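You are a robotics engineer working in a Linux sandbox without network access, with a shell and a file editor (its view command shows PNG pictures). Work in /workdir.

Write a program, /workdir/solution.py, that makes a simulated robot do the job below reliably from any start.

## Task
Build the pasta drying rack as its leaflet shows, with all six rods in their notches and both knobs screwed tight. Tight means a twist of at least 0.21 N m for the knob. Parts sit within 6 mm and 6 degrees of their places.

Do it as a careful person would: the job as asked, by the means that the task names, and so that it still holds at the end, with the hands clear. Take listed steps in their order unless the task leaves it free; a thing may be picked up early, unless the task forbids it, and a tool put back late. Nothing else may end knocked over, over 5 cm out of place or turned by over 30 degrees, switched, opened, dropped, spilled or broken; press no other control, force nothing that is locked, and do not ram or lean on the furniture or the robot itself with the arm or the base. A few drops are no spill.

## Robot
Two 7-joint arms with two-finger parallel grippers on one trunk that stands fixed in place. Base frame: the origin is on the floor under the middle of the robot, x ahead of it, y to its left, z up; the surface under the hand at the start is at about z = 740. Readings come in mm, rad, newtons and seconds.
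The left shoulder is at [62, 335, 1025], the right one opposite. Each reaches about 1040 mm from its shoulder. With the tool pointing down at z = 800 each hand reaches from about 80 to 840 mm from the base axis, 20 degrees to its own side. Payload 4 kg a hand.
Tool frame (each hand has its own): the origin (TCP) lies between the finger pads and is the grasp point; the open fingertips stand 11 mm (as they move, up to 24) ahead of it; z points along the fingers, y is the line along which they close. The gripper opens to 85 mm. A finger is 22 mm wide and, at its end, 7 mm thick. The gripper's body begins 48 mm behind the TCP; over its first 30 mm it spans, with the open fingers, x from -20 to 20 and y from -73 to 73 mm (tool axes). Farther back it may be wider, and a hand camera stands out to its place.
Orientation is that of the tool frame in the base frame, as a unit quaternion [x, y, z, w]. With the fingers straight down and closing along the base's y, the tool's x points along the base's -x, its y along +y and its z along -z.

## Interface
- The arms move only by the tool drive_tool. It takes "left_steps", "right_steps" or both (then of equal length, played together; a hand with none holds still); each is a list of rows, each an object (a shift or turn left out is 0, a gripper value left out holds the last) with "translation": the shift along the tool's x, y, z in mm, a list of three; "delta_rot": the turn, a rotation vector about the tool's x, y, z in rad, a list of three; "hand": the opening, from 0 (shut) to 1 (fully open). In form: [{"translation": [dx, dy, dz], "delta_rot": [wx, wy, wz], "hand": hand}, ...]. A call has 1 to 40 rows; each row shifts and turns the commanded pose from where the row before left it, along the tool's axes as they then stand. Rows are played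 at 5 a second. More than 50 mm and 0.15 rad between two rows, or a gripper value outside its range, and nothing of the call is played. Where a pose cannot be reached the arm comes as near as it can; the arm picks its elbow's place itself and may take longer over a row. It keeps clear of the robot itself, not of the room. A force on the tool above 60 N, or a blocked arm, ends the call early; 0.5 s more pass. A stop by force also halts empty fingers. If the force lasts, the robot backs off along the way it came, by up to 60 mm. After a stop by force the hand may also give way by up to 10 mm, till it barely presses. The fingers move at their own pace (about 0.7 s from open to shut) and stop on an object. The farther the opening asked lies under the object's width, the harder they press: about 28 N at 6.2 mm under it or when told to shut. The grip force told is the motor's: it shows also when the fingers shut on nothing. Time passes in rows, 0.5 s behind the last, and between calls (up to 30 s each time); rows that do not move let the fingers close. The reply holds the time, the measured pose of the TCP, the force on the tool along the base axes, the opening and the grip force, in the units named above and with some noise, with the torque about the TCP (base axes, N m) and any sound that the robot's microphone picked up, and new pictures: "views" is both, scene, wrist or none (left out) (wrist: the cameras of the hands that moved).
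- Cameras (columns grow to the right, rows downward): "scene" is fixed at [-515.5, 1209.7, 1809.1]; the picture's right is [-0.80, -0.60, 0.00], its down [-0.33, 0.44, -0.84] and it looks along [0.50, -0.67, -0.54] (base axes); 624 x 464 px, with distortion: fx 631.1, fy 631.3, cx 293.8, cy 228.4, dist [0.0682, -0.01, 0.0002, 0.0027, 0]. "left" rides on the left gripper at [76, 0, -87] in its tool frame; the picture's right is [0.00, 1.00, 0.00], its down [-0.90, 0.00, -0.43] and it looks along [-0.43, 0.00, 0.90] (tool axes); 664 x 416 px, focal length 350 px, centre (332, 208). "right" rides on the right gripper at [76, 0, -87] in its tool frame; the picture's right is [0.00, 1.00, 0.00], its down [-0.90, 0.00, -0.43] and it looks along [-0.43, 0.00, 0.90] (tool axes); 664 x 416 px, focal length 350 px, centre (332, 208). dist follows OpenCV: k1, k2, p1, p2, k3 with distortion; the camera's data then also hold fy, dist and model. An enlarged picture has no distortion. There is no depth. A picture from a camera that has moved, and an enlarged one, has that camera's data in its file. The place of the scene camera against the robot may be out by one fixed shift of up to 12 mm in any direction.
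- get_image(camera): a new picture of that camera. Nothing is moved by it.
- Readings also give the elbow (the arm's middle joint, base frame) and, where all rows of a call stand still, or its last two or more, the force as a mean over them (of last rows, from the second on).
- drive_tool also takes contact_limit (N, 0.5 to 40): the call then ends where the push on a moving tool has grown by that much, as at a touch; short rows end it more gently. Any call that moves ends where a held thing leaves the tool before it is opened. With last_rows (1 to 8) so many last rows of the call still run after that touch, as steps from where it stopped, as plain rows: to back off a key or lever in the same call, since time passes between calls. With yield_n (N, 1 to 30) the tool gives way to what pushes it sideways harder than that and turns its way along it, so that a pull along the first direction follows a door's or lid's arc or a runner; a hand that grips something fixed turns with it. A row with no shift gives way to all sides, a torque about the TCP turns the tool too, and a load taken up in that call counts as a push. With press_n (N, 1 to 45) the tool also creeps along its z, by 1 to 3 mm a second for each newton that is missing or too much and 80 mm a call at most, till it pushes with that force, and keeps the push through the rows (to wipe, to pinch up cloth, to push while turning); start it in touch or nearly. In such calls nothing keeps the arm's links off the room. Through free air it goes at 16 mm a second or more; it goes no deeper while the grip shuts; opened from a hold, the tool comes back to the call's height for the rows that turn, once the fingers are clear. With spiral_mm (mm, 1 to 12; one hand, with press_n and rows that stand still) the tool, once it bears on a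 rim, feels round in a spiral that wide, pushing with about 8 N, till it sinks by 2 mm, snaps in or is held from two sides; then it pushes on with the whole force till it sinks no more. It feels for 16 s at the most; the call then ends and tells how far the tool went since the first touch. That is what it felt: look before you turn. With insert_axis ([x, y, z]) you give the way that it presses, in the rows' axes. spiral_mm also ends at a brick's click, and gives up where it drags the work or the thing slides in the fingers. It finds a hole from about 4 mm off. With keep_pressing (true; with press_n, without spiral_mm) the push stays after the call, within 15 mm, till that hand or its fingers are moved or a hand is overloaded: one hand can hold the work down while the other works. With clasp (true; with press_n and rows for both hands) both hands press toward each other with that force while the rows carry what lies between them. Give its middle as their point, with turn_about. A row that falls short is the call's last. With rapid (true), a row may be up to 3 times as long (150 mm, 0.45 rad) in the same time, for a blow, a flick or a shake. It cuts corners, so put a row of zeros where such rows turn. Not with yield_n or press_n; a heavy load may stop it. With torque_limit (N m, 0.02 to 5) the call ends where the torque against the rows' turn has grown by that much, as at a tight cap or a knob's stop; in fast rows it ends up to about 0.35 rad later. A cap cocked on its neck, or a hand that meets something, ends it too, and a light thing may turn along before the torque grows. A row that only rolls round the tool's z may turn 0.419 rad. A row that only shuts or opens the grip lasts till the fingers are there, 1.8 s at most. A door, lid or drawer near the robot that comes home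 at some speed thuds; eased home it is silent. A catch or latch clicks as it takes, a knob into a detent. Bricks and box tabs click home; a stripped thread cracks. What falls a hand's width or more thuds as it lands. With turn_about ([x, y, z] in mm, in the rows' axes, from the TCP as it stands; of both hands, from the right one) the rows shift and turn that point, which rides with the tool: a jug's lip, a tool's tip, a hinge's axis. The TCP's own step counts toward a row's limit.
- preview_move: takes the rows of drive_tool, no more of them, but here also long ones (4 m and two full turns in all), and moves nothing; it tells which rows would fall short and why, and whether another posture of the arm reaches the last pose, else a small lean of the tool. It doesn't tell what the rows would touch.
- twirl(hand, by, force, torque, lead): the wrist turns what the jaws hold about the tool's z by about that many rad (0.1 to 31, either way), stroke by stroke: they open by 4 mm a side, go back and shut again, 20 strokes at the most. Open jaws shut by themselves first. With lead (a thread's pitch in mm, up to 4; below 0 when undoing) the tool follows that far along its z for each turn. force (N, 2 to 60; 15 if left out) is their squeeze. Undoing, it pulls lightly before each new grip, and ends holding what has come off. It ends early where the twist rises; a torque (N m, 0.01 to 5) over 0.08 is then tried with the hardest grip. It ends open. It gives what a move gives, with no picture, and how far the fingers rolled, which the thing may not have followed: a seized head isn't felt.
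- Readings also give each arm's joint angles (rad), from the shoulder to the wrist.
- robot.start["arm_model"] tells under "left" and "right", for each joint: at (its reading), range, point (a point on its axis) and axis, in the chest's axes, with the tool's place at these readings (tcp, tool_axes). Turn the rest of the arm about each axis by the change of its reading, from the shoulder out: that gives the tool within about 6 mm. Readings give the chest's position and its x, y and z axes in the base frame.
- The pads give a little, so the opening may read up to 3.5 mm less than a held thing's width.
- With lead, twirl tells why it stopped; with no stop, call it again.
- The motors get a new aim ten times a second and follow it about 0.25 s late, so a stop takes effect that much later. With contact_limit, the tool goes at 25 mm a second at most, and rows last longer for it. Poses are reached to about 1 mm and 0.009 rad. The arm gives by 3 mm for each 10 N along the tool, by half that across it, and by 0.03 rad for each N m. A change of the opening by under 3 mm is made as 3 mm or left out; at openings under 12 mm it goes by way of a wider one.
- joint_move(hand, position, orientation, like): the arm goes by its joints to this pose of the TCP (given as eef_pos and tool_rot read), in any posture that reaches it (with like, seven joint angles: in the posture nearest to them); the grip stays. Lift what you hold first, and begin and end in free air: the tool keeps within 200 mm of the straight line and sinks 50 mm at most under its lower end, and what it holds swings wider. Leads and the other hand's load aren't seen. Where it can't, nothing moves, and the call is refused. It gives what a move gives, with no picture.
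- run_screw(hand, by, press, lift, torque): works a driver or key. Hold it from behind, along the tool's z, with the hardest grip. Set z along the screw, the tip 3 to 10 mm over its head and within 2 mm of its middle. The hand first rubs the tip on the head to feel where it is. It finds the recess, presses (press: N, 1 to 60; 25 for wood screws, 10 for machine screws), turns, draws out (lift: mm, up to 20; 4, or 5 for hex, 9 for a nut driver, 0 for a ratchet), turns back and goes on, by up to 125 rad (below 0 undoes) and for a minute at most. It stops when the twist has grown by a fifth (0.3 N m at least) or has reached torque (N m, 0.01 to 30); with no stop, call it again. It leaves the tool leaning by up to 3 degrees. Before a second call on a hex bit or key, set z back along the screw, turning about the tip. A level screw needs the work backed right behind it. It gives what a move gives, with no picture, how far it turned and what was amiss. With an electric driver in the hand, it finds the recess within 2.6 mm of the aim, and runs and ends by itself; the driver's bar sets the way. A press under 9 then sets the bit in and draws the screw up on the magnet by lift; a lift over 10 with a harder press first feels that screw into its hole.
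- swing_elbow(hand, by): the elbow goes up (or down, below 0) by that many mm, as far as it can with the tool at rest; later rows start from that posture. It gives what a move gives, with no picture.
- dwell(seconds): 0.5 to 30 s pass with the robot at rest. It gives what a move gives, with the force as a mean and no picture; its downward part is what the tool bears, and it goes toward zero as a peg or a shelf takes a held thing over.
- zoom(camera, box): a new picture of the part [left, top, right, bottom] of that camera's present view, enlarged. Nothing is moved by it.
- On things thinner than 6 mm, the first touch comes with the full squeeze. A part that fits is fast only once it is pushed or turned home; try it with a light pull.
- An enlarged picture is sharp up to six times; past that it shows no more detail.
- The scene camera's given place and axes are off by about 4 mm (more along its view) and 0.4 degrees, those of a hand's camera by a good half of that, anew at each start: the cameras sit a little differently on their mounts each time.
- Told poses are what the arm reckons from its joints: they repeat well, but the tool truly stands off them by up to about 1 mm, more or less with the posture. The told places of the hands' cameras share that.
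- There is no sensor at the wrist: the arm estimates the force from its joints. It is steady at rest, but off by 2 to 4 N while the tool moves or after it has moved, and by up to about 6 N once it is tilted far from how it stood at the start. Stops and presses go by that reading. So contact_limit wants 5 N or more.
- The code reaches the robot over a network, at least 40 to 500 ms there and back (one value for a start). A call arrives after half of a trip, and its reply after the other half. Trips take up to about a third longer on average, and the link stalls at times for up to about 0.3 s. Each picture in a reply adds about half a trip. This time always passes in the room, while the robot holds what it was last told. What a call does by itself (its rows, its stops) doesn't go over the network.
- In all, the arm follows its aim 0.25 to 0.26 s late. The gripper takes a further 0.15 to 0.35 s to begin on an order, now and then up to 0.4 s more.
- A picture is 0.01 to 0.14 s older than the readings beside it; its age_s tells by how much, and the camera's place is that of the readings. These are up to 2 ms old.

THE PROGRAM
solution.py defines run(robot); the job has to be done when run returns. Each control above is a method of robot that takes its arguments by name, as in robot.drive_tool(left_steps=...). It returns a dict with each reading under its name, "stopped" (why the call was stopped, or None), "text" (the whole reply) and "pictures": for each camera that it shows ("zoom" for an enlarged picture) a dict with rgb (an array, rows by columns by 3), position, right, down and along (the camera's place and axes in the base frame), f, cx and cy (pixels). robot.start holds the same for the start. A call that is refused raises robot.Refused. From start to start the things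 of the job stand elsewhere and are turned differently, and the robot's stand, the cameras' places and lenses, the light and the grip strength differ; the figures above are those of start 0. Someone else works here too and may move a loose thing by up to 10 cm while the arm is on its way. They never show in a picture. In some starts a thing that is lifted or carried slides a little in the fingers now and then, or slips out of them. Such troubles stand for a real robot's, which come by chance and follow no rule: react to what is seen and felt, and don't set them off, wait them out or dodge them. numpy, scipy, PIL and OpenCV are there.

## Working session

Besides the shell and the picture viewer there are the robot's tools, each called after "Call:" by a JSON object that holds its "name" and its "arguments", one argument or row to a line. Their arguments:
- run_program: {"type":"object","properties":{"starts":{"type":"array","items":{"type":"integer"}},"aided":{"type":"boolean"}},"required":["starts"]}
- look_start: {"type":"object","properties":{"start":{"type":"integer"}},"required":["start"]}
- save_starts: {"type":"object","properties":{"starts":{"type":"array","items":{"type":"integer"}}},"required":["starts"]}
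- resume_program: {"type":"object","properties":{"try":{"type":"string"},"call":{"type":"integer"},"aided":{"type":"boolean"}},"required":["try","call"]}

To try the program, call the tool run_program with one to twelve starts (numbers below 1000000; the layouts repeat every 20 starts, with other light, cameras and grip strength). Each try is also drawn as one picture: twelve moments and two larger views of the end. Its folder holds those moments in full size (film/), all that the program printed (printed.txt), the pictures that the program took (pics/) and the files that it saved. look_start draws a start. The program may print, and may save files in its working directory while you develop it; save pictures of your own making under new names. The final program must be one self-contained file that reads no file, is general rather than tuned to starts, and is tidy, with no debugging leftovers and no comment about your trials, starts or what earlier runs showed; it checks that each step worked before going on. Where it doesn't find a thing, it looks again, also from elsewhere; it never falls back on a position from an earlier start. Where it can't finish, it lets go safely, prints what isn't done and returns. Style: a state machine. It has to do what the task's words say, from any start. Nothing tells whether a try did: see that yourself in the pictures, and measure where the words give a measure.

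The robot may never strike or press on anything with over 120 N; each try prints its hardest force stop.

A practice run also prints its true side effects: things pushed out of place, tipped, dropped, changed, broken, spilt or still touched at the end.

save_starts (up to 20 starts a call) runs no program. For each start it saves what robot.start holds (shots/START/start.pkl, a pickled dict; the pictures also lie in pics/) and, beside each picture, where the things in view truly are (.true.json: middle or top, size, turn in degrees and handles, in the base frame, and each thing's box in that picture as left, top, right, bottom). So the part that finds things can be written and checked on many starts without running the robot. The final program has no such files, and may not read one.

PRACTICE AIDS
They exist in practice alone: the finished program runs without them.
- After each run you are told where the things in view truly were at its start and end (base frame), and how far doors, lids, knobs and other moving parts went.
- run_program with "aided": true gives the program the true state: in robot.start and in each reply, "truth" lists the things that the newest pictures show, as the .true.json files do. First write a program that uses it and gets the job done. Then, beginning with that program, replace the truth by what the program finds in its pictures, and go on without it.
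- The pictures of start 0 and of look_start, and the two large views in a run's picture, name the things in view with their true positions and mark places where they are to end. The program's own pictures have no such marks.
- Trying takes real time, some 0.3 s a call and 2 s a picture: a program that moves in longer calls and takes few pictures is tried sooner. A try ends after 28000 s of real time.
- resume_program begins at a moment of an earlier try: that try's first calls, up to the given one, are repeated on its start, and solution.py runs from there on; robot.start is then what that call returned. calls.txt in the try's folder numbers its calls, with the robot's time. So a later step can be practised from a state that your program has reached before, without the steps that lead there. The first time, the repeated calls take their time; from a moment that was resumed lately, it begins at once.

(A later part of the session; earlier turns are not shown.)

```bash
cd /workdir; cat dev/p2_vision.py; cat dev/p4_parts.py
```

```text
# ----------------------------------------------------------------------------
# Fitting a shape to the edges in pictures
# ----------------------------------------------------------------------------

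class View:
    """One picture of a hand's camera, with the poses of the camera and the tool."""

    def __init__(self, picture, camera, tool, width, load=None):
        self.rgb = picture["rgb"]
        self.screens = [(finger_shape(width), tool)] + ([(load.kind.shape, tool @ load.pose)] if load else [])
        self.focal, self.centre = picture["f"], np.array([picture["cx"], picture["cy"]])
        self.camera, self.tool, self.width = camera, tool, width
        self.size = np.array(self.rgb.shape[1::-1])
        self.smooth = cv2.GaussianBlur(self.rgb.astype(np.float32), (0, 0), 0.7) + 20

    def tones(self):
        """How warm and how light each pixel is, against the table's wood, which fills much of a wide picture."""
        red, green, blue = cv2.split(np.log(self.smooth - 12))
        free = slice(int(0.6 * self.size[1]))
        return np.dstack([red - blue - np.percentile((red - blue)[free], 80), green - np.median(green[free])])

    def in_tool_frame(self):
        """The same picture for finding what the hand holds."""
        view = copy.copy(self)
        view.camera, view.tool, view.screens = inv(self.tool) @ self.camera, LEVEL, [(self.screens[0][0], LEVEL)]
        return view

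    def project(self, points):
        """Pixels and depths of points of the base frame."""
        local = apply(inv(self.camera), points)
        depth = np.maximum(local[..., 2], 1e-3)
        return self.centre + self.focal * local[..., :2] / depth[..., None], depth

    def sample(self, image, pixels):
        grid = (pixels - 0.5).astype(np.float32).reshape(len(pixels), -1, 2)
        values = cv2.remap(image, grid, None, cv2.INTER_LINEAR, borderMode=cv2.BORDER_REPLICATE)
        return values.reshape(pixels.shape[:-1] + image.shape[2:])

    def sees(self, points, screens=()):
        """Which points lie in the picture, hidden by neither the hand nor the screens (shape, pose)?"""
        pixels, depth = self.project(points)
        seen = (depth > 30) & (pixels > 3).all(-1) & (pixels < self.size - 3).all(-1)
        for shape, pose in [*self.screens, *screens]:
            seen[seen] = ~hidden(shape, pose, self.camera[:3, 3], points[seen])
        return seen


class Traces:
    """Edge strength across each visible piece of edge of a shape, and how the piece moves with the pose."""

    STEP = 0.75
    EDGE_SLOPE = 0.045

    def __init__(self, view, shape, pose, reach, screens=()):
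        eye = view.camera[:3, 3]
        pixel = norm(eye - pose[:3, 3]) / view.focal
        local, direction, length = edge_points(shape, apply(inv(pose), eye), max(4.0, 5 * pixel))
        keep = view.sees(apply(pose, local), [(shape, pose), *screens])
        if shape is ROD:  # Its flanks are shaded, so that from afar it looks thinner than it is.
            local[:, :2] *= 1 - np.clip(pixel - 0.5, 0, 1) / 6
        pixels, depth = view.project(apply(pose, local))
        tangent = view.project(apply(pose, local + direction * length[:, None]))[0] - pixels
        keep &= norm(tangent) * depth / view.focal > 0.3 * length
        self.count = keep.sum()
        if self.count == 0:
            return
        local, pixels, tangent = local[keep], pixels[keep], tangent[keep]
        self.scale = depth[keep] / view.focal
        self.weight = norm(tangent) * self.scale / 4.0
        normal = unit(tangent)[:, ::-1] * (1, -1)
        self.half = int(np.clip(reach / np.median(self.scale) / self.STEP, 5, 110)) + 2
        across = np.arange(-self.half, self.half + 1) * self.STEP
        along = np.linspace(-0.4, 0.4, 5)
        grid = (pixels[:, None, None] + across[None, :, None, None] * normal[:, None, None]
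                + along[None, None, :, None] * tangent[:, None, None])
        profile = view.sample(view.smooth, grid).mean(2)
        slope = gaussian_filter1d(profile, 0.9, axis=1, order=1, mode="nearest") / self.STEP
        self.find_peaks(norm(slope), norm(slope / profile)[:, 1:-1])
        offset = (pixels - view.centre) / view.focal
        self.push = np.c_[normal, -(normal * offset).sum(1)] @ view.camera[:3, :3].T
        own = self.push @ pose[:3, :3]
        self.jacobian = np.c_[own, np.cross(local, own)]

    def find_peaks(self, slope, contrast, keep=5):
        left, mid, right = slope[:, :-2], slope[:, 1:-1], slope[:, 2:]
        peak = (mid > left) & (mid >= right)
        strength = contrast ** 2 / (contrast ** 2 + self.EDGE_SLOPE ** 2) + 0.3 * np.minimum(contrast, 0.3)
        strength = np.where(peak, strength, 0)
        place = np.arange(1 - self.half, self.half) + 0.5 * (left - right) / np.minimum(left - 2 * mid + right, -1e-9)
        best = np.argsort(-strength, 1)[:, :keep + self.half // 12]
        self.strength = np.take_along_axis(strength, best, 1)
        self.place = np.take_along_axis(np.where(peak, place, 0), best, 1) * self.STEP * self.scale[:, None]
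        self.strength, self.place = self.strength.astype(np.float32), self.place.astype(np.float32)


class Evidence:
    """The traces of one shape in several views, taken together."""

    def __init__(self, views, shape, pose, reach, screens=()):
        self.traces = [Traces(view, shape, pose, reach, screens) for view in views]
        found = [trace for trace in self.traces if trace.count]
        self.count = sum(trace.count for trace in found)
        if not found:
            return
        most = max(trace.place.shape[1] for trace in found)
        for name in ("place", "strength"):
            setattr(self, name, np.vstack([np.pad(getattr(t, name), ((0, 0), (0, most - t.place.shape[1])))
                                           for t in found]))
        for name in ("weight", "scale", "jacobian"):
            setattr(self, name, np.concatenate([getattr(trace, name) for trace in found]))

    def match(self, moved, slack):
        """Where the picture's edge is for each piece (mm across it), and how surely."""
        width = np.hypot(slack, 0.6 * self.scale)
        belief = self.strength * np.exp(-0.5 * ((self.place - moved[:, None]) / width[:, None]) ** 2)
        total = belief.sum(1) + 1e-9
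        return (belief * self.place).sum(1) / total, total / (total + 0.25), belief.max(1)

    def search(self, deviation, reach):
        """The best change of the pose, by sampling ever more closely around the best changes so far."""
        motion = (self.jacobian * deviation).astype(np.float32)
        say = self.weight * rarity(self.jacobian, self.weight, deviation)
        power, axes = np.linalg.eigh(motion.T @ (motion * say[:, None]) / say.sum())
        power = np.maximum(power, 1e-6)
        finest = max(0.35, 0.45 * np.median(self.scale))
        widths = np.geomspace(max(finest, 0.3 * np.sqrt(power[-1])), finest, 4)
        chance = np.random.default_rng(0)
        samples = np.vstack([np.zeros(6), chance.normal(size=(1500, 6))])
        for width in widths:
            bins = np.arange(-2 * reach, 2 * reach, width / 2, dtype=np.float32)
            blur = np.hypot(width, 0.4 * self.scale).astype(np.float32)[:, None, None]
            table = (self.strength[:, :, None] * np.exp(-0.5 * ((self.place[:, :, None] - bins) / blur) ** 2)).max(1)
            index = np.clip((motion @ samples.T.astype(np.float32) - bins[0]) * (2 / width) + 0.5, 0, len(bins) - 1)
            score = say @ np.take_along_axis(table, index.astype(int), 1) * (1 - 0.008 * norm(samples) ** 2)
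            best = samples[np.argsort(-score)[:30]]
            steps = chance.normal(size=(25, 30, 6)) * np.minimum(0.6 * width / np.sqrt(power), 0.6) @ axes.T
            samples = np.vstack([best, *(best + steps)])
        return deviation * best[0], finest


def rarity(jacobian, weight, deviation):
    """More say for the few pieces of edge, such as the ends of a bar, that alone fix some direction."""
    motion = jacobian * deviation
    normal = motion.T @ (motion * weight[:, None]) / weight.sum() + 0.02 * np.eye(6)
    lever = (motion @ np.linalg.inv(normal) * motion).sum(1)
    return np.clip(lever / max(np.median(lever), 1e-9), 1, 5)


class Fit:
    """The pose of a shape that agrees best with the views, given a guess and its deviation."""

    def __init__(self, views, shape, guess, deviation, screens=()):
        self.shape, self.pose, self.support, self.length = shape, guess, 0.0, 0.0
        sway = np.cross(np.diag(shape.extent), deviation[3:]).ravel()
        reach = float(np.clip(1.35 * norm(np.r_[deviation[:3], sway]), 2.0, 24.0))
        for stage in range(3):
            evidence = Evidence(views, shape, self.pose, reach if stage == 0 else 2.0, screens)
            if evidence.count < 8:
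                return
            step, slack = evidence.search(deviation, reach) if stage == 0 else (np.zeros(6), 0.6 / stage)
            drift = untwist(inv(guess) @ self.pose)
            for width in np.geomspace(max(slack, 0.25) * 1.3, 0.25, 6):
                target, belief, best = evidence.match(evidence.jacobian @ step, width)
                weight = evidence.weight * belief / (0.5 ** 2 + evidence.scale ** 2)
                self.information = evidence.jacobian.T @ (evidence.jacobian * weight[:, None])
                step = np.linalg.solve(self.information + np.diag(deviation ** -2.0),
                                       evidence.jacobian.T @ (weight * target) - drift / deviation ** 2)
            self.pose = self.pose @ twist(step)
        best = evidence.match(evidence.jacobian @ step, 0.4)[2]
        say = evidence.weight * np.sqrt(rarity(evidence.jacobian, evidence.weight, spread(1.0, 0.6)))
        self.support = min(np.average(np.minimum(best, 1), weights=each) for each in (say, evidence.weight))
        self.length = 4.0 * evidence.weight.sum()

    def merit(self):
        """The support, counting for less where little of the shape is in sight."""
        return self.support * min(self.length / self.shape.extent.max() / 4, 1)

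    def gain(self):
        """How much of the pictures the fit explains, for choosing among fits of one shape."""
        return self.length * self.support ** 3


# ----------------------------------------------------------------------------
# The parts: how they are held, how they rest and where they belong
# ----------------------------------------------------------------------------

TABLE_Z = 740.0
NEAREST_TABLE = 200.0
TRAY_Z = 750.0
BASE_HEIGHT = 54.0
FINGER_HALF_WIDTH = 11.0
KNOB_FLATS = 29.8
KNOB_OPENING = 45.0
CRADLE_X = np.arange(-141.0, 45.0, 37.0)


@dataclass(eq=False)
class Grasp:
    """The tool's pose in a part's frame, the pads' distance when shut and open, and how little it is liked."""
    tool: np.ndarray
    width: float
    opening: float
    cost: float
    seats: bool


def pinch(tip, approach, across, width, cost, play=11.0, seats=True):
    tool = frame(np.c_[np.cross(across, approach), across, approach], tip - fingertip(width) * approach)
    return Grasp(tool, width, width + play, cost, seats)


def bar_grasps(shape, faces, tilts, toes, middle=0.0, best_tilt=0.0, play=11.0):
    """Grasps across a bar from these faces, leaning along it, with the fingertips short of the far face by a toe."""
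    along, half = shape.axis, np.rint(shape.extent)
    grasps = []
    for toe, face, tilt, flip in itertools.product(toes, faces, tilts, (1, -1)):
        cos, sin = np.cos(np.radians(tilt)), np.sin(np.radians(tilt))
        approach, across = -cos * face - sin * along, flip * np.cross(along, face)
        camera_high = best_tilt and np.cross(across, approach) @ along > 0
        tip = middle * along + face * (toe - half @ abs(face) + FINGER_HALF_WIDTH * abs(sin))
        cost = abs(tilt - best_tilt) / 12 + (2.0 if camera_high else 0.0) + (toe - toes[0]) / 2
        grasps.append(pinch(tip, approach, across, 2 * half @ abs(across), cost, play))
    return grasps


def knob_grasps():
    """Grasps on the lobes, from the head to screw it on and from all round to turn it over; and on its faces."""
    grasps = []
    for phase, tilt in itertools.product(np.arange(22.5, 360, 45), range(-165, 181, 15)):
        rot = (turn("z", phase) @ turn("y", tilt))[:3, :3]
        depth = 7.0 if tilt == 0 else 6.0 if abs(tilt) % 90 == 0 else 3.0
        grasps.append(pinch(3 * UP - depth * rot[:, 2], -rot[:, 2], rot[:, 1], KNOB_FLATS,
                            min(abs(tilt), 45) / 15, seats=tilt == 0))
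    for (x, y), flip in itertools.product(circle(1.0), (1, -1)):
        grasps.append(pinch(-6 * np.array([x, y, 0]), -np.array([x, y, 0]), flip * UP, 20.0, 3.0, seats=False))
    return grasps


@dataclass(eq=False)
class Kind:
    """A sort of part. Heights are over its seat."""
    name: str
    shape: Shape
    grasps: list
    twins: list  # turns after which it fits its place as before
    rests: list  # its poses on a level top
    nose: list  # its points that go in first
    sights: list  # offsets of the tool (x, y, up) from which its place shows past it
    hover: float  # the height at which it passes over everything
    entry: float  # the height from which it may touch the rim
    home: float  # the height below which it is in, and may be let go
    stop: float = -2.0  # the height down to which it is driven
    pace: float = 2.5  # the mm a row at which it is driven there
    play: tuple = (0.8, 0.7)  # the steps along the tool's x and y by which its way in is sought


def resting(shape, *turns):
    return [shift(z=-np.round(apply(rot, shape.corners)[:, 2].min())) @ rot for rot in turns]


HALF_TURNS = [LEVEL, turn("z", 180)]
POSTS = Kind("post", POST, bar_grasps(POST, (X, -X, Y, -Y), range(0, 56, 5), (3, 7), middle=-42.0, best_tilt=40.0),
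             twins=HALF_TURNS, rests=resting(POST, turn("x", 90), turn("y", 90)),
             nose=[(0, 0, -112)], sights=[(0, 25, 0), (0, 0, -12)], hover=61.0, entry=36.0, home=28.0)
ARMS = Kind("notched arm", ARM, bar_grasps(ARM, (UP, -UP, X, -X), range(-45, 46, 15), (3, 7)),
            twins=[LEVEL], rests=resting(ARM, *[turn("y", roll) for roll in (0, 90, -90, 180)], turn("x", 90)),
            nose=[(0, -10, -11), (0, 10, -11)], sights=[(-25, 36, 0), (-25, -36, -8)], hover=62.0, entry=29.0,
            home=21.0)
RODS = Kind("rod", ROD, bar_grasps(ROD, (Y,), range(-30, 31, 10), (-4.5, 1.2)),
            twins=[LEVEL, turn("y", 180)], rests=resting(ROD, turn("x", 90)),
            nose=[(0, 0, -110), (0, 0, 110)], sights=[(-75, 0, 0), (55, 0, -30)], hover=70.0, entry=17.0,
            home=4.5, play=(2.6, 1.3))
KEEPERS = Kind("keeper strip", KEEPER, bar_grasps(KEEPER, (UP,), range(-30, 31, 10), (-3, 1.2, 3), play=6.5),
               twins=HALF_TURNS, rests=resting(KEEPER, LEVEL),
               nose=[(0, -10, -5), (0, 10, -5)], sights=[(-25, 36, 0), (-25, -36, -10)], hover=42.0, entry=7.0,
               home=4.5)
KNOBS = Kind("knob", KNOB, knob_grasps(),
             twins=[turn("z", yaw) for yaw in range(0, 360, 45)],
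             rests=resting(KNOB, LEVEL, *[turn("y", 90) @ turn("z", phase) for phase in np.arange(22.5, 360, 45)]),
             nose=[(0, 0, -10)], sights=[(-35, 25, 0), (-35, -25, -14)], hover=36.0, entry=12.0,
             home=9.0, stop=2.0, pace=1.0)
KINDS = (POSTS, ARMS, RODS, KEEPERS, KNOBS)


@dataclass(eq=False)
class Part:
    """A part, where it was last seen, the (hand, grasp) pairs that failed on it there, and whether it was seen well."""
    kind: Kind
    pose: np.ndarray
    failed: tuple = ()
    sure: bool = True

    @property
    def body(self):
        return self.kind.shape, self.pose

    @property
    def corners(self):
        return apply(self.pose, self.kind.shape.corners)

    def normalise(self):
        """Of the poses that look alike, take the one whose own top is uppermost."""
        up = self.pose[2, :3]
        if self.kind is RODS:
            self.pose = self.pose @ turn("z", heading(up) - 90)
        elif self.kind is KEEPERS and up[2] < 0:
            self.pose = self.pose @ turn("y", 180)


@dataclass
class Tray:
    """One of the blue boards that the parts come on."""
    pose: np.ndarray
    fence: Shape

    def covers(self, points, margin=0.0):
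        return (np.abs(apply(inv(self.pose), points)[:, :2]) < BOARD.extent[:2] + margin).all(1)

    def line_up(self, parts):
        """The rim's parallel edges are easily mistaken for each other; rods in their cradles settle its place."""
        rods = [apply(inv(self.pose), part.pose[:3, 3]) for part in parts if part.kind is RODS]
        misses = [min(x - CRADLE_X, key=abs) for x, y, z in rods if abs(y) < 20 and z < 25]
        if self.fence is CRADLES and len(misses) > 2:
            self.pose = self.pose @ shift(np.median(misses))


@dataclass(eq=False)
class Slot:
    """A place in the rack, in the base's frame. Places of one step may be filled in any order."""
    step: int
    kind: Kind
    pose: np.ndarray
    end: int = 0
    part: Part = None
    tight: bool = False

    @property
    def done(self):
        return bool(self.part) and (self.tight or self.kind is not KNOBS)


def on_table(base):
    """The base's pose, set flat on the table."""
    return shift(*base[:2, 3], TABLE_Z + BASE_HEIGHT) @ turn("z", heading(base[:3, 0]))


def rack_slots():
    """The leaflet's steps. The rods go in from the middle outward, which keeps the loose arms balanced."""
    slots = []
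    for step, kind, height in ((0, POSTS, 76), (1, ARMS, 155), (5, KEEPERS, 171), (6, KNOBS, 186)):
        slots += [Slot(step, kind, turn("z", 180 * end) @ shift(-SOCKET_X, 0, height), end) for end in (0, 1)]
    for y in NOTCH_Y:
        slots.append(Slot(2 + int(abs(y) // 34), RODS, shift(0, y, 160) @ turn("z", 90) @ turn("x", 90)))
    return sorted(slots, key=lambda slot: slot.step)
```

```bash
cd /workdir; cat dev/p3_arm.py; cat dev/devhooks.py dev/jobhooks.py
```

```text
# ----------------------------------------------------------------------------
# Arms: postures, clearances and moves
# ----------------------------------------------------------------------------

class Trouble(Exception):
    """A step did not go as planned."""


class Lost(Trouble):
    """A thing is not where it was last seen or held."""


class Blocked(Trouble):
    """There is no clear way to a pose."""


def about(axis, angles):
    """Rotation matrices about one axis for an array of angles."""
    return Rotation.from_rotvec(np.multiply.outer(angles, axis)).as_matrix()


class Kinematics:
    """A seven-joint arm, taken as shoulder, elbow and wrist."""

    SWIVELS = np.radians(np.arange(-70, 71, 10))

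    def __init__(self, model, chest):
        points, axes = apply(chest, model["point"]), np.array(model["axis"]) @ chest[:3, :3].T
        tool = chest @ frame(np.array(model["tool_axes"]).T, model["tcp"])
        for j in reversed(range(7)):
            back = shift(*points[j]) @ twist(np.r_[0, 0, 0, -axes[j] * model["at"][j]]) @ shift(*-points[j])
            points[j + 1:], axes[j + 1:] = apply(back, points[j + 1:]), axes[j + 1:] @ back[:3, :3].T
            tool = back @ tool
        self.points, self.axes, self.home = points, unit(axes), tool
        self.signs = np.sign(axes[:, 1] + axes[:, 2])
        self.low, self.high = np.array(model["range"]).T
        self.shoulder = np.r_[points[0, :2], points[1, 2]]
        self.upper, self.fore, self.wrist = np.diff([points[1, 2], points[3, 2], points[5, 2], tool[2, 3]])

    def forward(self, joints):
        """The elbow, the wrist and the tool's pose at these joint angles."""
        pose, places = np.eye(4), []
        for point, rot in zip(self.points, Rotation.from_rotvec(self.axes * joints[:, None]).as_matrix()):
            places.append(apply(pose, point))
            pose = pose @ frame(rot, point - rot @ point)
        return places[3], places[5], pose @ self.home

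    def solve(self, tool):
        """For each swivel of the elbow: joint angles, the elbow's place, and a strain (infinite if out of reach)."""
        count = len(self.SWIVELS)
        line = tool[:3, 3] - self.wrist * tool[:3, 2] - self.shoulder
        span, line = norm(line), unit(line)
        if not 260 < span < self.upper + self.fore - 9:
            return np.zeros((count, 7)), np.zeros((count, 3)), np.full(count, np.inf)
        lean = np.arccos((self.upper ** 2 + span ** 2 - self.fore ** 2) / (2 * self.upper * span))
        out = about(line, self.SWIVELS) @ unit(UP - line * line[2])
        upper = np.cos(lean) * line + np.sin(lean) * out
        fore = unit(span * line - self.upper * upper)
        hinge = unit(np.cross(upper, fore))
        first = np.stack([np.cross(hinge, upper), hinge, upper], -1)
        second = np.stack([np.cross(hinge, fore), hinge, fore], -1)
        last = second.transpose(0, 2, 1) @ tool[:3, :3] @ self.home[:3, :3].T
        bend = np.arccos((upper * fore).sum(1))
        joints = np.c_[self.euler(first), bend, self.euler(last)] * self.signs
        room = np.minimum(joints - self.low, self.high - joints)
        strain = (np.maximum(0.55 - room, 0) ** 2).sum(1) * 8 + 0.8 * self.SWIVELS ** 2
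        strain += 8 * np.maximum(0.5 - joints[:, 5], 0) ** 2 + 8 * np.maximum(0.3 - joints[:, 1], 0) ** 2
        strain += 0.1 * joints[:, 4] ** 2
        return joints, self.shoulder + self.upper * upper, np.where(room.min(1) > 0.07, strain, np.inf)

    def runs_straight(self, start, end):
        """Does the tool keep near the straight line while the joints turn evenly from one posture to the other?"""
        path = np.array([self.forward(joints)[2][:3, 3] for joints in np.linspace(start, end, 9)])
        bow = norm(path[:, None] - np.linspace(path[0], path[-1], 30)).min(1).max()
        sag = min(path[0, 2], path[-1, 2]) - path[:, 2].min()
        return bow < 70 and sag < 20 and np.abs(end - start).max() < 1.6

    @staticmethod
    def is_regular(joints):
        """Are shoulder, elbow and wrist all bent, so that a pose of the tool tells the posture?"""
        return np.abs(joints[[1, 3, 5]]).min() > 0.13

    @staticmethod
    def euler(rot):
        return np.c_[np.arctan2(rot[:, 1, 2], rot[:, 0, 2]), np.arccos(np.clip(rot[:, 2, 2], -1, 1)),
                     np.arctan2(rot[:, 2, 1], -rot[:, 2, 0])]


def lattice(xs, ys, zs, radius):
    return [(x, y, z, radius) for x in xs for y in ys for z in zs]


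@functools.cache
def hand_balls(width):
    """The gripper at this opening as balls (x, y, z, radius) in the tool's frame."""
    half, tip = width / 2, fingertip(width)
    knuckle = np.interp(width, (0, 85), (44, 60))
    balls = lattice((-7.5, 0, 7.5), (-half - 3.5, half + 3.5), tip - np.array([3.5, 10, 17, 24]), 3.5)
    balls += lattice((-4, 4), (-half - 10, half + 10), tip - np.array([8.5, 15, 23]), 3.5)
    balls += lattice((-6, 6), (-half - 8, half + 8), (tip - 32, tip - 42), 7)
    balls += lattice((-6, 6), (-(half + knuckle + 8) / 2, (half + knuckle + 8) / 2), (tip - 54,), 12)
    balls += lattice((-5, 5), (-knuckle, -24, 0, 24, knuckle), (-63, -78), 15)
    balls += lattice((0,), (0,), (-108, -135), 40) + lattice((0,), (0,), (-170, -210, -250), 44)
    balls += [(81, 0, -97, 21), (52, 0, -110, 12)] + lattice((68,), (-28, 0, 28), (-165,), 22)
    return np.array(balls)


@functools.cache
def part_balls(shape):
    """A part as a row of balls along its longest side, in its own frame."""
    radius = (shape.extent * (1 - shape.axis)).max()
    steps = np.linspace(-1, 1, 15) * (shape.extent.max() - radius)
    return np.c_[np.outer(steps, shape.axis), np.full(15, radius)]


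def placed(pose, balls):
    return np.c_[apply(pose, balls[:, :3]), balls[:, 3]]


def link_balls(shoulder, elbow, wrist):
    steps = np.linspace(0, 1, 7)[1:, None]
    centres = np.vstack([shoulder + steps * (elbow - shoulder), elbow + steps * (wrist - elbow)])
    return np.c_[centres, np.repeat([62.0, 54.0], 6)]


class Hand:
    """One arm with its gripper and camera."""

    def __init__(self, robot, side):
        self.robot, self.side = robot, side
        start = robot.start
        chest = frame(np.array(start["chest axes"]).T, start["chest position"])
        self.arm = Kinematics(start["arm_model"][side], chest)
        self.load, self.load_width = None, 0.0
        self.read(start)
        picture = start["pictures"][side]
        axes = Rotation.from_matrix(np.c_[picture["right"], picture["down"], picture["along"]]).as_matrix()
        self.mount = inv(self.tool) @ frame(axes, picture["position"])
        self.focal, self.size = picture["f"], np.array(picture["rgb"].shape[1::-1])

    def read(self, reply):
        side = self.side
        self.tool = frame(Rotation.from_quat(reply[side + "_tool_rot"]).as_matrix(), reply[side + "_eef_pos"])
        self.joints = np.array(reply[side + "_joint angles"])
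        self.width, self.squeeze = reply[side + "_grip_width"], reply[side + "_finger_force"]
        self.force = np.array(reply.get(side + "_mean force", reply[side + "_contact_force"]))
        self.stopped, self.text = reply["stopped"], reply["text"]
        self.still = False
        if self.load and self.width < self.load_width - 5:
            name, self.load = self.load.kind.name, None
            raise Lost(f"the {name} slipped out of the {side} hand")

    def play(self, rows, **options):
        """Play rows; a stop is expected only of a move with a limit."""
        for first in range(0, len(rows), 40):
            self.read(self.robot.drive_tool(**{self.side + "_steps": rows[first:first + 40]}, **options))
            if self.stopped and not options:
                raise Trouble(f"the {self.side} arm was stopped: {self.stopped}")
            if self.stopped:
                break

    def drive(self, goal, pace=30.0, **options):
        """Move the tool along a straight line, at pace mm a row."""
        six = untwist(inv(self.tool) @ goal)
        count = int(max(1, np.ceil(norm(six[:3]) / pace), np.ceil(norm(six[3:]) / 0.1)))
        rows = [{"translation": (about(-six[3:], k / count) @ six[:3] / count).tolist(),
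                 "delta_rot": (six[3:] / count).tolist()} for k in range(count)]
        self.play(rows, **options)

    def nudge(self, offset, pace=30.0, **options):
        """Shift the tool by an offset of the base frame."""
        self.drive(shift(*offset) @ self.tool, pace, **options)

    def rest(self):
        if not self.still:
            self.read(self.robot.dwell(seconds=0.5))
            self.still = True

    def descend(self, goal, points, way=UP, tolerance=0.3):
        """Come onto a pose against the given way until these points of the tool stand in line with their places.

        Each leg corrects the one before; as all run the same way, the joints' friction does not turn round.
        """
        for heights in ((12, 6, 0), (9, 6, 3, 0), (9, 6, 3, 0)):
            for height in heights:
                self.drive(shift(*height * way) @ goal, 15)
            if norm(np.cross(apply(self.tool, points) - apply(goal, points), way)).max() < tolerance:
                break
            tolerance *= 1.5

    def grip(self, width):
        if abs(width - self.width) > 0.5 or width == 0:
            self.play([{"hand": float(np.clip(width / 85, 0, 1))}])

    def jump(self, goal, joints):
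        """Go to the pose by the joints."""
        self.read(self.robot.joint_move(hand=self.side, position=goal[:3, 3].tolist(), like=joints.tolist(),
                                        orientation=Rotation.from_matrix(goal[:3, :3]).as_quat().tolist()))
        if self.stopped:
            raise Trouble(f"the {self.side} arm was stopped: {self.stopped}")

    def stride(self, joints, goal=None, splits=4):
        """Turn the joints evenly to a posture, in legs so short that the arm has no reason to take another way."""
        if splits == 0 or self.arm.runs_straight(self.joints, joints):
            try:
                return self.jump(self.arm.forward(joints)[2] if goal is None else goal, joints)
            except self.robot.Refused:
                if splits == 0:
                    raise
        middles = [self.joints + share * (joints - self.joints) for share in (0.5, 0.6, 0.4, 0.7, 0.3, 0.8, 0.2)]
        self.stride(max(middles, key=self.arm.is_regular), None, splits - 1)
        self.stride(joints, goal, splits - 1)

    def feel_in(self):
        """Let what bears on a rim feel its way down into the hole."""
        self.play([{}], press_n=10, spiral_mm=4, insert_axis=(-self.tool[2, :3]).tolist())

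    def twirl(self, by, torque, lead):
        """Turn what the fingers hold, stroke by stroke; did the twist rise to the torque?"""
        self.read(self.robot.twirl(hand=self.side, by=by, force=15, torque=torque, lead=lead))
        if self.stopped and "torque" not in self.stopped:
            raise Trouble(f"the {self.side} hand was stopped in turning: {self.stopped}")
        return bool(self.stopped)

    def look(self, points=None, margin=12.0):
        """A picture, enlarged to frame the given points as far as they are in sight."""
        self.rest()
        camera = self.tool @ self.mount
        if points is not None:
            local = apply(inv(camera), points)
            local = local[local[:, 2] > 30]
            pixels = np.clip(self.size / 2 + self.focal * local[:, :2] / local[:, 2:], 0, self.size)
            border = margin * self.focal / local[:, 2:]
            if len(local):
                lo, hi = (pixels - border).min(0), (pixels + border).max(0)
                size = self.size * np.clip(((np.minimum(hi, self.size) - np.maximum(lo, 0)) / self.size).max(), 0.25, 1)
                corner = np.clip((lo + hi - size) / 2, 0, self.size - size)
                if size[0] < 0.9 * self.size[0]:
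                    box = np.rint(np.r_[corner, corner + size]).astype(int).tolist()
                    picture = self.robot.zoom(camera=self.side, box=box)["pictures"]["zoom"]
                    return View(picture, camera, self.tool, self.width, self.load)
        picture = self.robot.get_image(camera=self.side)["pictures"][self.side]
        return View(picture, camera, self.tool, self.width, self.load)

    def viewpoint(self, target, reach, yaw, lean=0.0, bearing=0.0, row=0.45):
        """The tool's pose that shows the target at this height in the picture, from a camera that stands
        off the vertical by lean degrees toward the bearing."""
        own = self.mount[:3, :3] @ unit([0, (row - 0.5) * self.size[1], self.focal])
        rot = (turn("z", bearing) @ turn("y", lean) @ turn("z", yaw - bearing)
               @ turn("y", 180 - np.degrees(np.arctan2(own[0], own[2]))))
        return shift(*target) @ rot @ shift(*-(self.mount[:3, 3] + reach * own))


def calibrate(hand, views, shape, pose, deviation):
    """Correct the camera's mount from views of one thing from several sides; gives the thing's pose."""
    first_mount, first_pose = hand.mount, pose
    prior = np.r_[spread((2.5, 2.5, 5.0), 0.3), deviation] ** -2.0
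    for stage in range(4):
        normal, count = np.diag(prior), 0
        right = -prior * np.r_[untwist(inv(first_mount) @ hand.mount), untwist(inv(first_pose) @ pose)]
        for view in views:
            view.camera = view.tool @ hand.mount
            fit = Fit([view], shape, pose, spread(3.0, 1.0) if stage < 2 else spread(1.0, 0.4))
            if fit.support < 0.5:
                continue
            count += 1
            to_own = inv(pose) @ view.camera
            rot, lever = to_own[:3, :3], np.cross(np.eye(3), to_own[:3, 3])
            jacobian = np.c_[-np.block([[rot, lever @ rot], [np.zeros((3, 3)), rot]]), np.eye(6)]
            weight = np.linalg.inv(np.linalg.inv(fit.information + 1e-6 * np.eye(6)) + np.diag(spread(0.3, 0.1) ** 2))
            normal += jacobian.T @ weight @ jacobian
            right += jacobian.T @ weight @ untwist(inv(pose) @ fit.pose)
        if count < max(2, len(views) - 1):
            hand.mount = first_mount
            raise Lost(f"the {shape.name} is not where it was")
        step = np.linalg.solve(normal, right)
        hand.mount, pose = hand.mount @ twist(step[:6]), pose @ twist(step[6:])
    return pose


import pickle as _pk, time as _tm, os as _os, builtins as _bi
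_log=open('log.txt','w',buffering=1); _n=[0]; _clock=[0]; VERBOSE=[True]; _fits=open('fits.pkl','wb')
def log(*a):
    _bi.print('%6.1f'%_clock[0],*a,file=_log)
def print(*a):
    log('##',*a)
    _bi.print('%.0f'%_clock[0],*a)
def show(T):
    return '%s %s'%(np.round(T[:3,3],1).tolist(),np.round(Rotation.from_matrix(T[:3,:3]).as_euler('ZYX',degrees=True),1).tolist())
def sh6(six): return '['+' '.join('%.2f'%x for x in six*[1,1,1,57.3,57.3,57.3])+']'
np.set_printoptions(precision=2,suppress=True,linewidth=200)
import warnings; warnings.filterwarnings('ignore','Gimbal')
_look=Hand.look
def _look2(self,*a,**k):
    v=_look(self,*a,**k); _n[0]+=1; v.n=_n[0]
    _pk.dump(dict(png=cv2.imencode('.png',v.rgb)[1],f=v.focal,c=v.centre,camera=v.camera,tool=v.tool,width=v.width,side=self.side,
                  load=self.load and (self.load.kind.name,self.load.pose)),open('v%03d.pkl'%v.n,'wb'))
    return v
Hand.look=_look2
_fit=Fit.__init__
def _fit2(self,views,shape,guess,deviation,screens=(),*a,**k):
    _fit(self,views,shape,guess,deviation,screens,*a,**k)
    if VERBOSE[0]:
        ns=[getattr(v,'n',0) for v in views]; held=bool(views) and views[0].tool is LEVEL
        log('   fit',shape.name+'*'*held,ns,show(self.pose),'d',sh6(untwist(inv(guess)@self.pose)),'sup %.2f len %d'%(self.support,self.length))
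        _pk.dump((ns,shape.name,guess,deviation,self.pose,[(s.name,p) for s,p in screens],self.support,held),_fits); _fits.flush()
Fit.__init__=_fit2
_cal=calibrate
def calibrate(hand,*a):
    VERBOSE[0]=False; m=hand.mount
    try: p=_cal(hand,*a)
    finally: VERBOSE[0]=True
    log('calibrated',hand.side,len(a[0]),sh6(untwist(inv(m)@hand.mount)),show(p)); return p
_read=Hand.read
def _read2(self,reply):
    self.reply=reply; _clock[0]=reply['clock']
    if reply['stopped']: log('   STOP',self.side,reply['stopped'][:150])
    extra=[l for l in reply['text'].split('\n') if l.strip() and not l.startswith(('left_','right_','clock','chest','left joints','right joints'))]
    if extra and not reply['stopped']: log('   >>',self.side,' | '.join(extra)[:300])
    _read(self,reply)
Hand.read=_read2
_jump=Hand.jump
def _jump2(self,goal,joints):
    t=_clock[0]; _jump(self,goal,joints)
    log('  jump',self.side,show(goal),'dq %.2f'%np.abs(self.joints-joints).max(),'dt %.1f'%(_clock[0]-t))
Hand.jump=_jump2
_drive=Hand.drive
def _drive2(self,goal,pace=30.0,**o):
    _drive(self,goal,pace,**o)
    if o: log('  guarded',self.side,'left',(self.tool[:3,3]-goal[:3,3]).round(1),'F',self.force)
Hand.drive=_drive2
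_descend=Hand.descend
def _descend2(self,goal,points,*a,**k):
    t=_clock[0]; _descend(self,goal,points,*a,**k)
    log('  descended',(apply(self.tool,points)-apply(goal,points)).round(2).tolist(),'dt %.1f'%(_clock[0]-t))
Hand.descend=_descend2
_rest=Hand.rest
def _rest2(self):
    T=self.tool; s=self.still; _rest(self)
    if not s and gap(T,self.tool)[0]>0.15: log('  creep',sh6(untwist(inv(T)@self.tool)))
Hand.rest=_rest2


_calls=[0]
class _Spy:
    def __init__(self,robot): self._r=robot; self.truth=list(robot.start.get('truth',[]))
    def __getattr__(self,name):
        f=getattr(self._r,name)
        if name in('start','Refused'): return f
        def g(**k):
            _calls[0]+=1; r=f(**k)
            if r.get('truth'):
                for t in r['truth']:
                    self.truth=[o for o in self.truth if not(o['name']==t['name'] and norm(np.subtract(o['centre'],t['centre']))<8)]+[t]
            return r
        return g
def _state(job):
    for h in getattr(job,'place',job).hands: h.reply=None
    import io
    class Pk(_pk.Pickler):
        def persistent_id(s,o):
            if o is job.robot: return ('robot',)
            if isinstance(o,Kind): return ('kind',KINDS.index(o))
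            if isinstance(o,Grasp) and any(o in k.grasps for k in KINDS): return ('grasp',)+[(i,k.grasps.index(o)) for i,k in enumerate(KINDS) if o in k.grasps][0]
            if isinstance(o,View): return ('none',)
            if isinstance(o,Shape) and o in _SH.values(): return ('shape',[k for k in _SH if _SH[k] is o][0])
            if isinstance(o,type) and o.__name__ in _CL: return ('class',o.__name__)
    b=io.BytesIO(); Pk(b).dump(job); return b.getvalue()
_SH={k:v for k,v in globals().items() if isinstance(v,Shape)}
_CL={c.__name__:c for c in (Shape,Job,Workplace,Finder,Hand,Kinematics,Part,Slot,Tray,Plan,Access,Grasp)}
def _restore(data,robot):
    import io
    class Up(_pk.Unpickler):
        def persistent_load(s,p):
            return {'robot':lambda:robot,'kind':lambda:KINDS[p[1]],'grasp':lambda:KINDS[p[1]].grasps[p[2]],'none':lambda:None,'shape':lambda:_SH[p[1]],'class':lambda:_CL[p[1]]}[p[0]]()
    return Up(io.BytesIO(data)).load()
def _wrap(name):
    f=getattr(Job,name)
    def g(self):
        p=self.plan
        log('STATE',name,'call',_calls[0],*([p.part.kind.name,p.pick.hand.side,'tilt %d/%d'%tuple(angle((a.pose@a.pose[:0].sum() if 0 else a.pose@a.grasp.tool)[:3,2],-UP) for a in(p.pick,p.put)),show(p.part.pose),'->',show(p.put.pose)] if name=='approach' else []))
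        open('s%04d_%s.pkl'%(_calls[0],name),'wb').write(_state(self))
        return f(self)
    setattr(Job,name,g)
for _s in State:
    if hasattr(Job,_s.name.lower()): _wrap(_s.name.lower())
def _truth_trays(T,W):
    out=[Tray(shift(*t['centre'][:2],750)@turn('z',t['yaw']+90),CRADLES if 'rod' in t['name'] else RIM) for t in T if 'board' in t['name']]
    if not any(t.fence is RIM for t in out):
        p=min([p for p in W.loose if p.kind is POSTS],key=lambda p:p.pose[1,3]).pose
        out.append(Tray(shift(*p[:2,3],750)@turn('z',heading(p[:3,2]))@shift(-27,100),RIM))
    if not any(t.fence is CRADLES for t in out):
        p=max([p for p in W.loose if p.kind is KEEPERS],key=lambda p:p.pose[0,3]).pose
        out.append(Tray(shift(*p[:2,3],750)@turn('z',heading(p[:3,0]*np.sign(p[0,0])))@shift(-133.3,0),CRADLES))
    return out
def _truth_survey(self):
    W=self.place; views=self.overview(); T=W.robot.truth; W.loose=[]
    for t in T:
        c=shift(*t['centre'])@turn('z',t['yaw']); n=t['name']
        if n=='rack base': W.base=shift(*t['centre'][:2],794)@turn('z',t['yaw'])
        elif 'leaflet' in n: W.leaflet=shift(*t['centre'][:2],740)@turn('z',t['yaw'])@shift(0,-96,0)@turn('x',-29)
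        elif n=='post': W.loose.append(Part(POSTS,c@turn('x',90)))
        elif n=='notched arm': W.loose.append(Part(ARMS,c))
        elif n=='rod': W.loose.append(Part(RODS,c@turn('z',90)@turn('x',90)))
        elif n=='keeper strip': W.loose.append(Part(KEEPERS,c))
        elif n=='knob': W.loose.append(Part(KNOBS,c if t['tilt']<60 else c@turn('y',90)@turn('z',22.5),sure=False))
    W.trays=_truth_trays(T,W)
    if W.leaflet is None: W.leaflet=shift(790,120,740)@turn('z',-85)@shift(0,-96,0)@turn('x',-29)
    for h in list(self.uncalibrated): self.calibrate(h,[])
def _quiet(f):
    def g(*a,**k):
        v=VERBOSE[0]; VERBOSE[0]=False
        try: return f(*a,**k)
        finally: VERBOSE[0]=v
    return g
_bf=_quiet(best_fit)
def best_fit(views,shape,guesses,deviation,screens):
    f=_bf(views,shape,guesses,deviation,screens)
    if VERBOSE[0]:
        ns=[getattr(v,'n',0) for v in views]; g=min(guesses,key=lambda g:sum(gap(g,f.pose)))
        log('   best',shape.name,ns,show(f.pose),'d',sh6(untwist(inv(g)@f.pose)),'sup %.2f len %d'%(f.support,f.length))
        _pk.dump((ns,shape.name,g,deviation,f.pose,[(s.name,p) for s,p in screens],f.support,False),_fits); _fits.flush()
    return f
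find_bars=_quiet(find_bars)
_fp=Finder.find_parts
def _fp2(self,views):
    W=self.place; t=_tm.process_time()
    _pk.dump(dict(views=[(v.n,v.camera) for v in views],truth=W.robot.truth,state=_state(W)),open('survey%d.pkl'%self.surveys,'wb'))
    _fp(self,views)
    log('FOUND %.0fs'%(_tm.process_time()-t),len(W.built),'built;',len(W.trays),'trays; base',show(W.base))
    for p in W.loose:
        e=[norm(p.pose[:3,3]-t['centre']) for t in W.robot.truth if t['name']==p.kind.name]
        log('     ',p.kind.name,show(p.pose),'err %.0f'%min(e) if e else '')
    if SURVEY_ONLY: raise SystemExit
Finder.find_parts=_fp2
SURVEY_ONLY=False; RESUME=None; PRE=None
def run(robot):
    spy=_Spy(robot)
    if RESUME:
        import base64
        job=_restore(base64.b64decode(RESUME[2]),spy); _calls[0]=RESUME[0]
        r=spy.dwell(seconds=0.5)
        for h in job.place.hands: h.read(r)
        if PRE: PRE(job)
        log('resumed'); job.run(State[RESUME[1].upper()])
    else:
        try: Job(spy).run()
        except SystemExit: pass
_mf=Workplace.misfit
def _mf2(self,slot,part):
    import sys
    m=_mf(self,slot,part); who=sys._getframe(1).f_code.co_name
    if who!='choose' or m[0]<15:
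        T=sorted((t for t in getattr(self.robot,'truth',[]) if t['name']==part.kind.name),key=lambda t:norm(part.pose[:3,3]-t['centre']))
        log('## misfit',who,part.kind.name,np.round(m,1),part.pose[:3,3].round(1),*[(t['centre'],t['yaw'],t['tilt']) for t in T[:1]])
    return m
Workplace.misfit=_mf2
```

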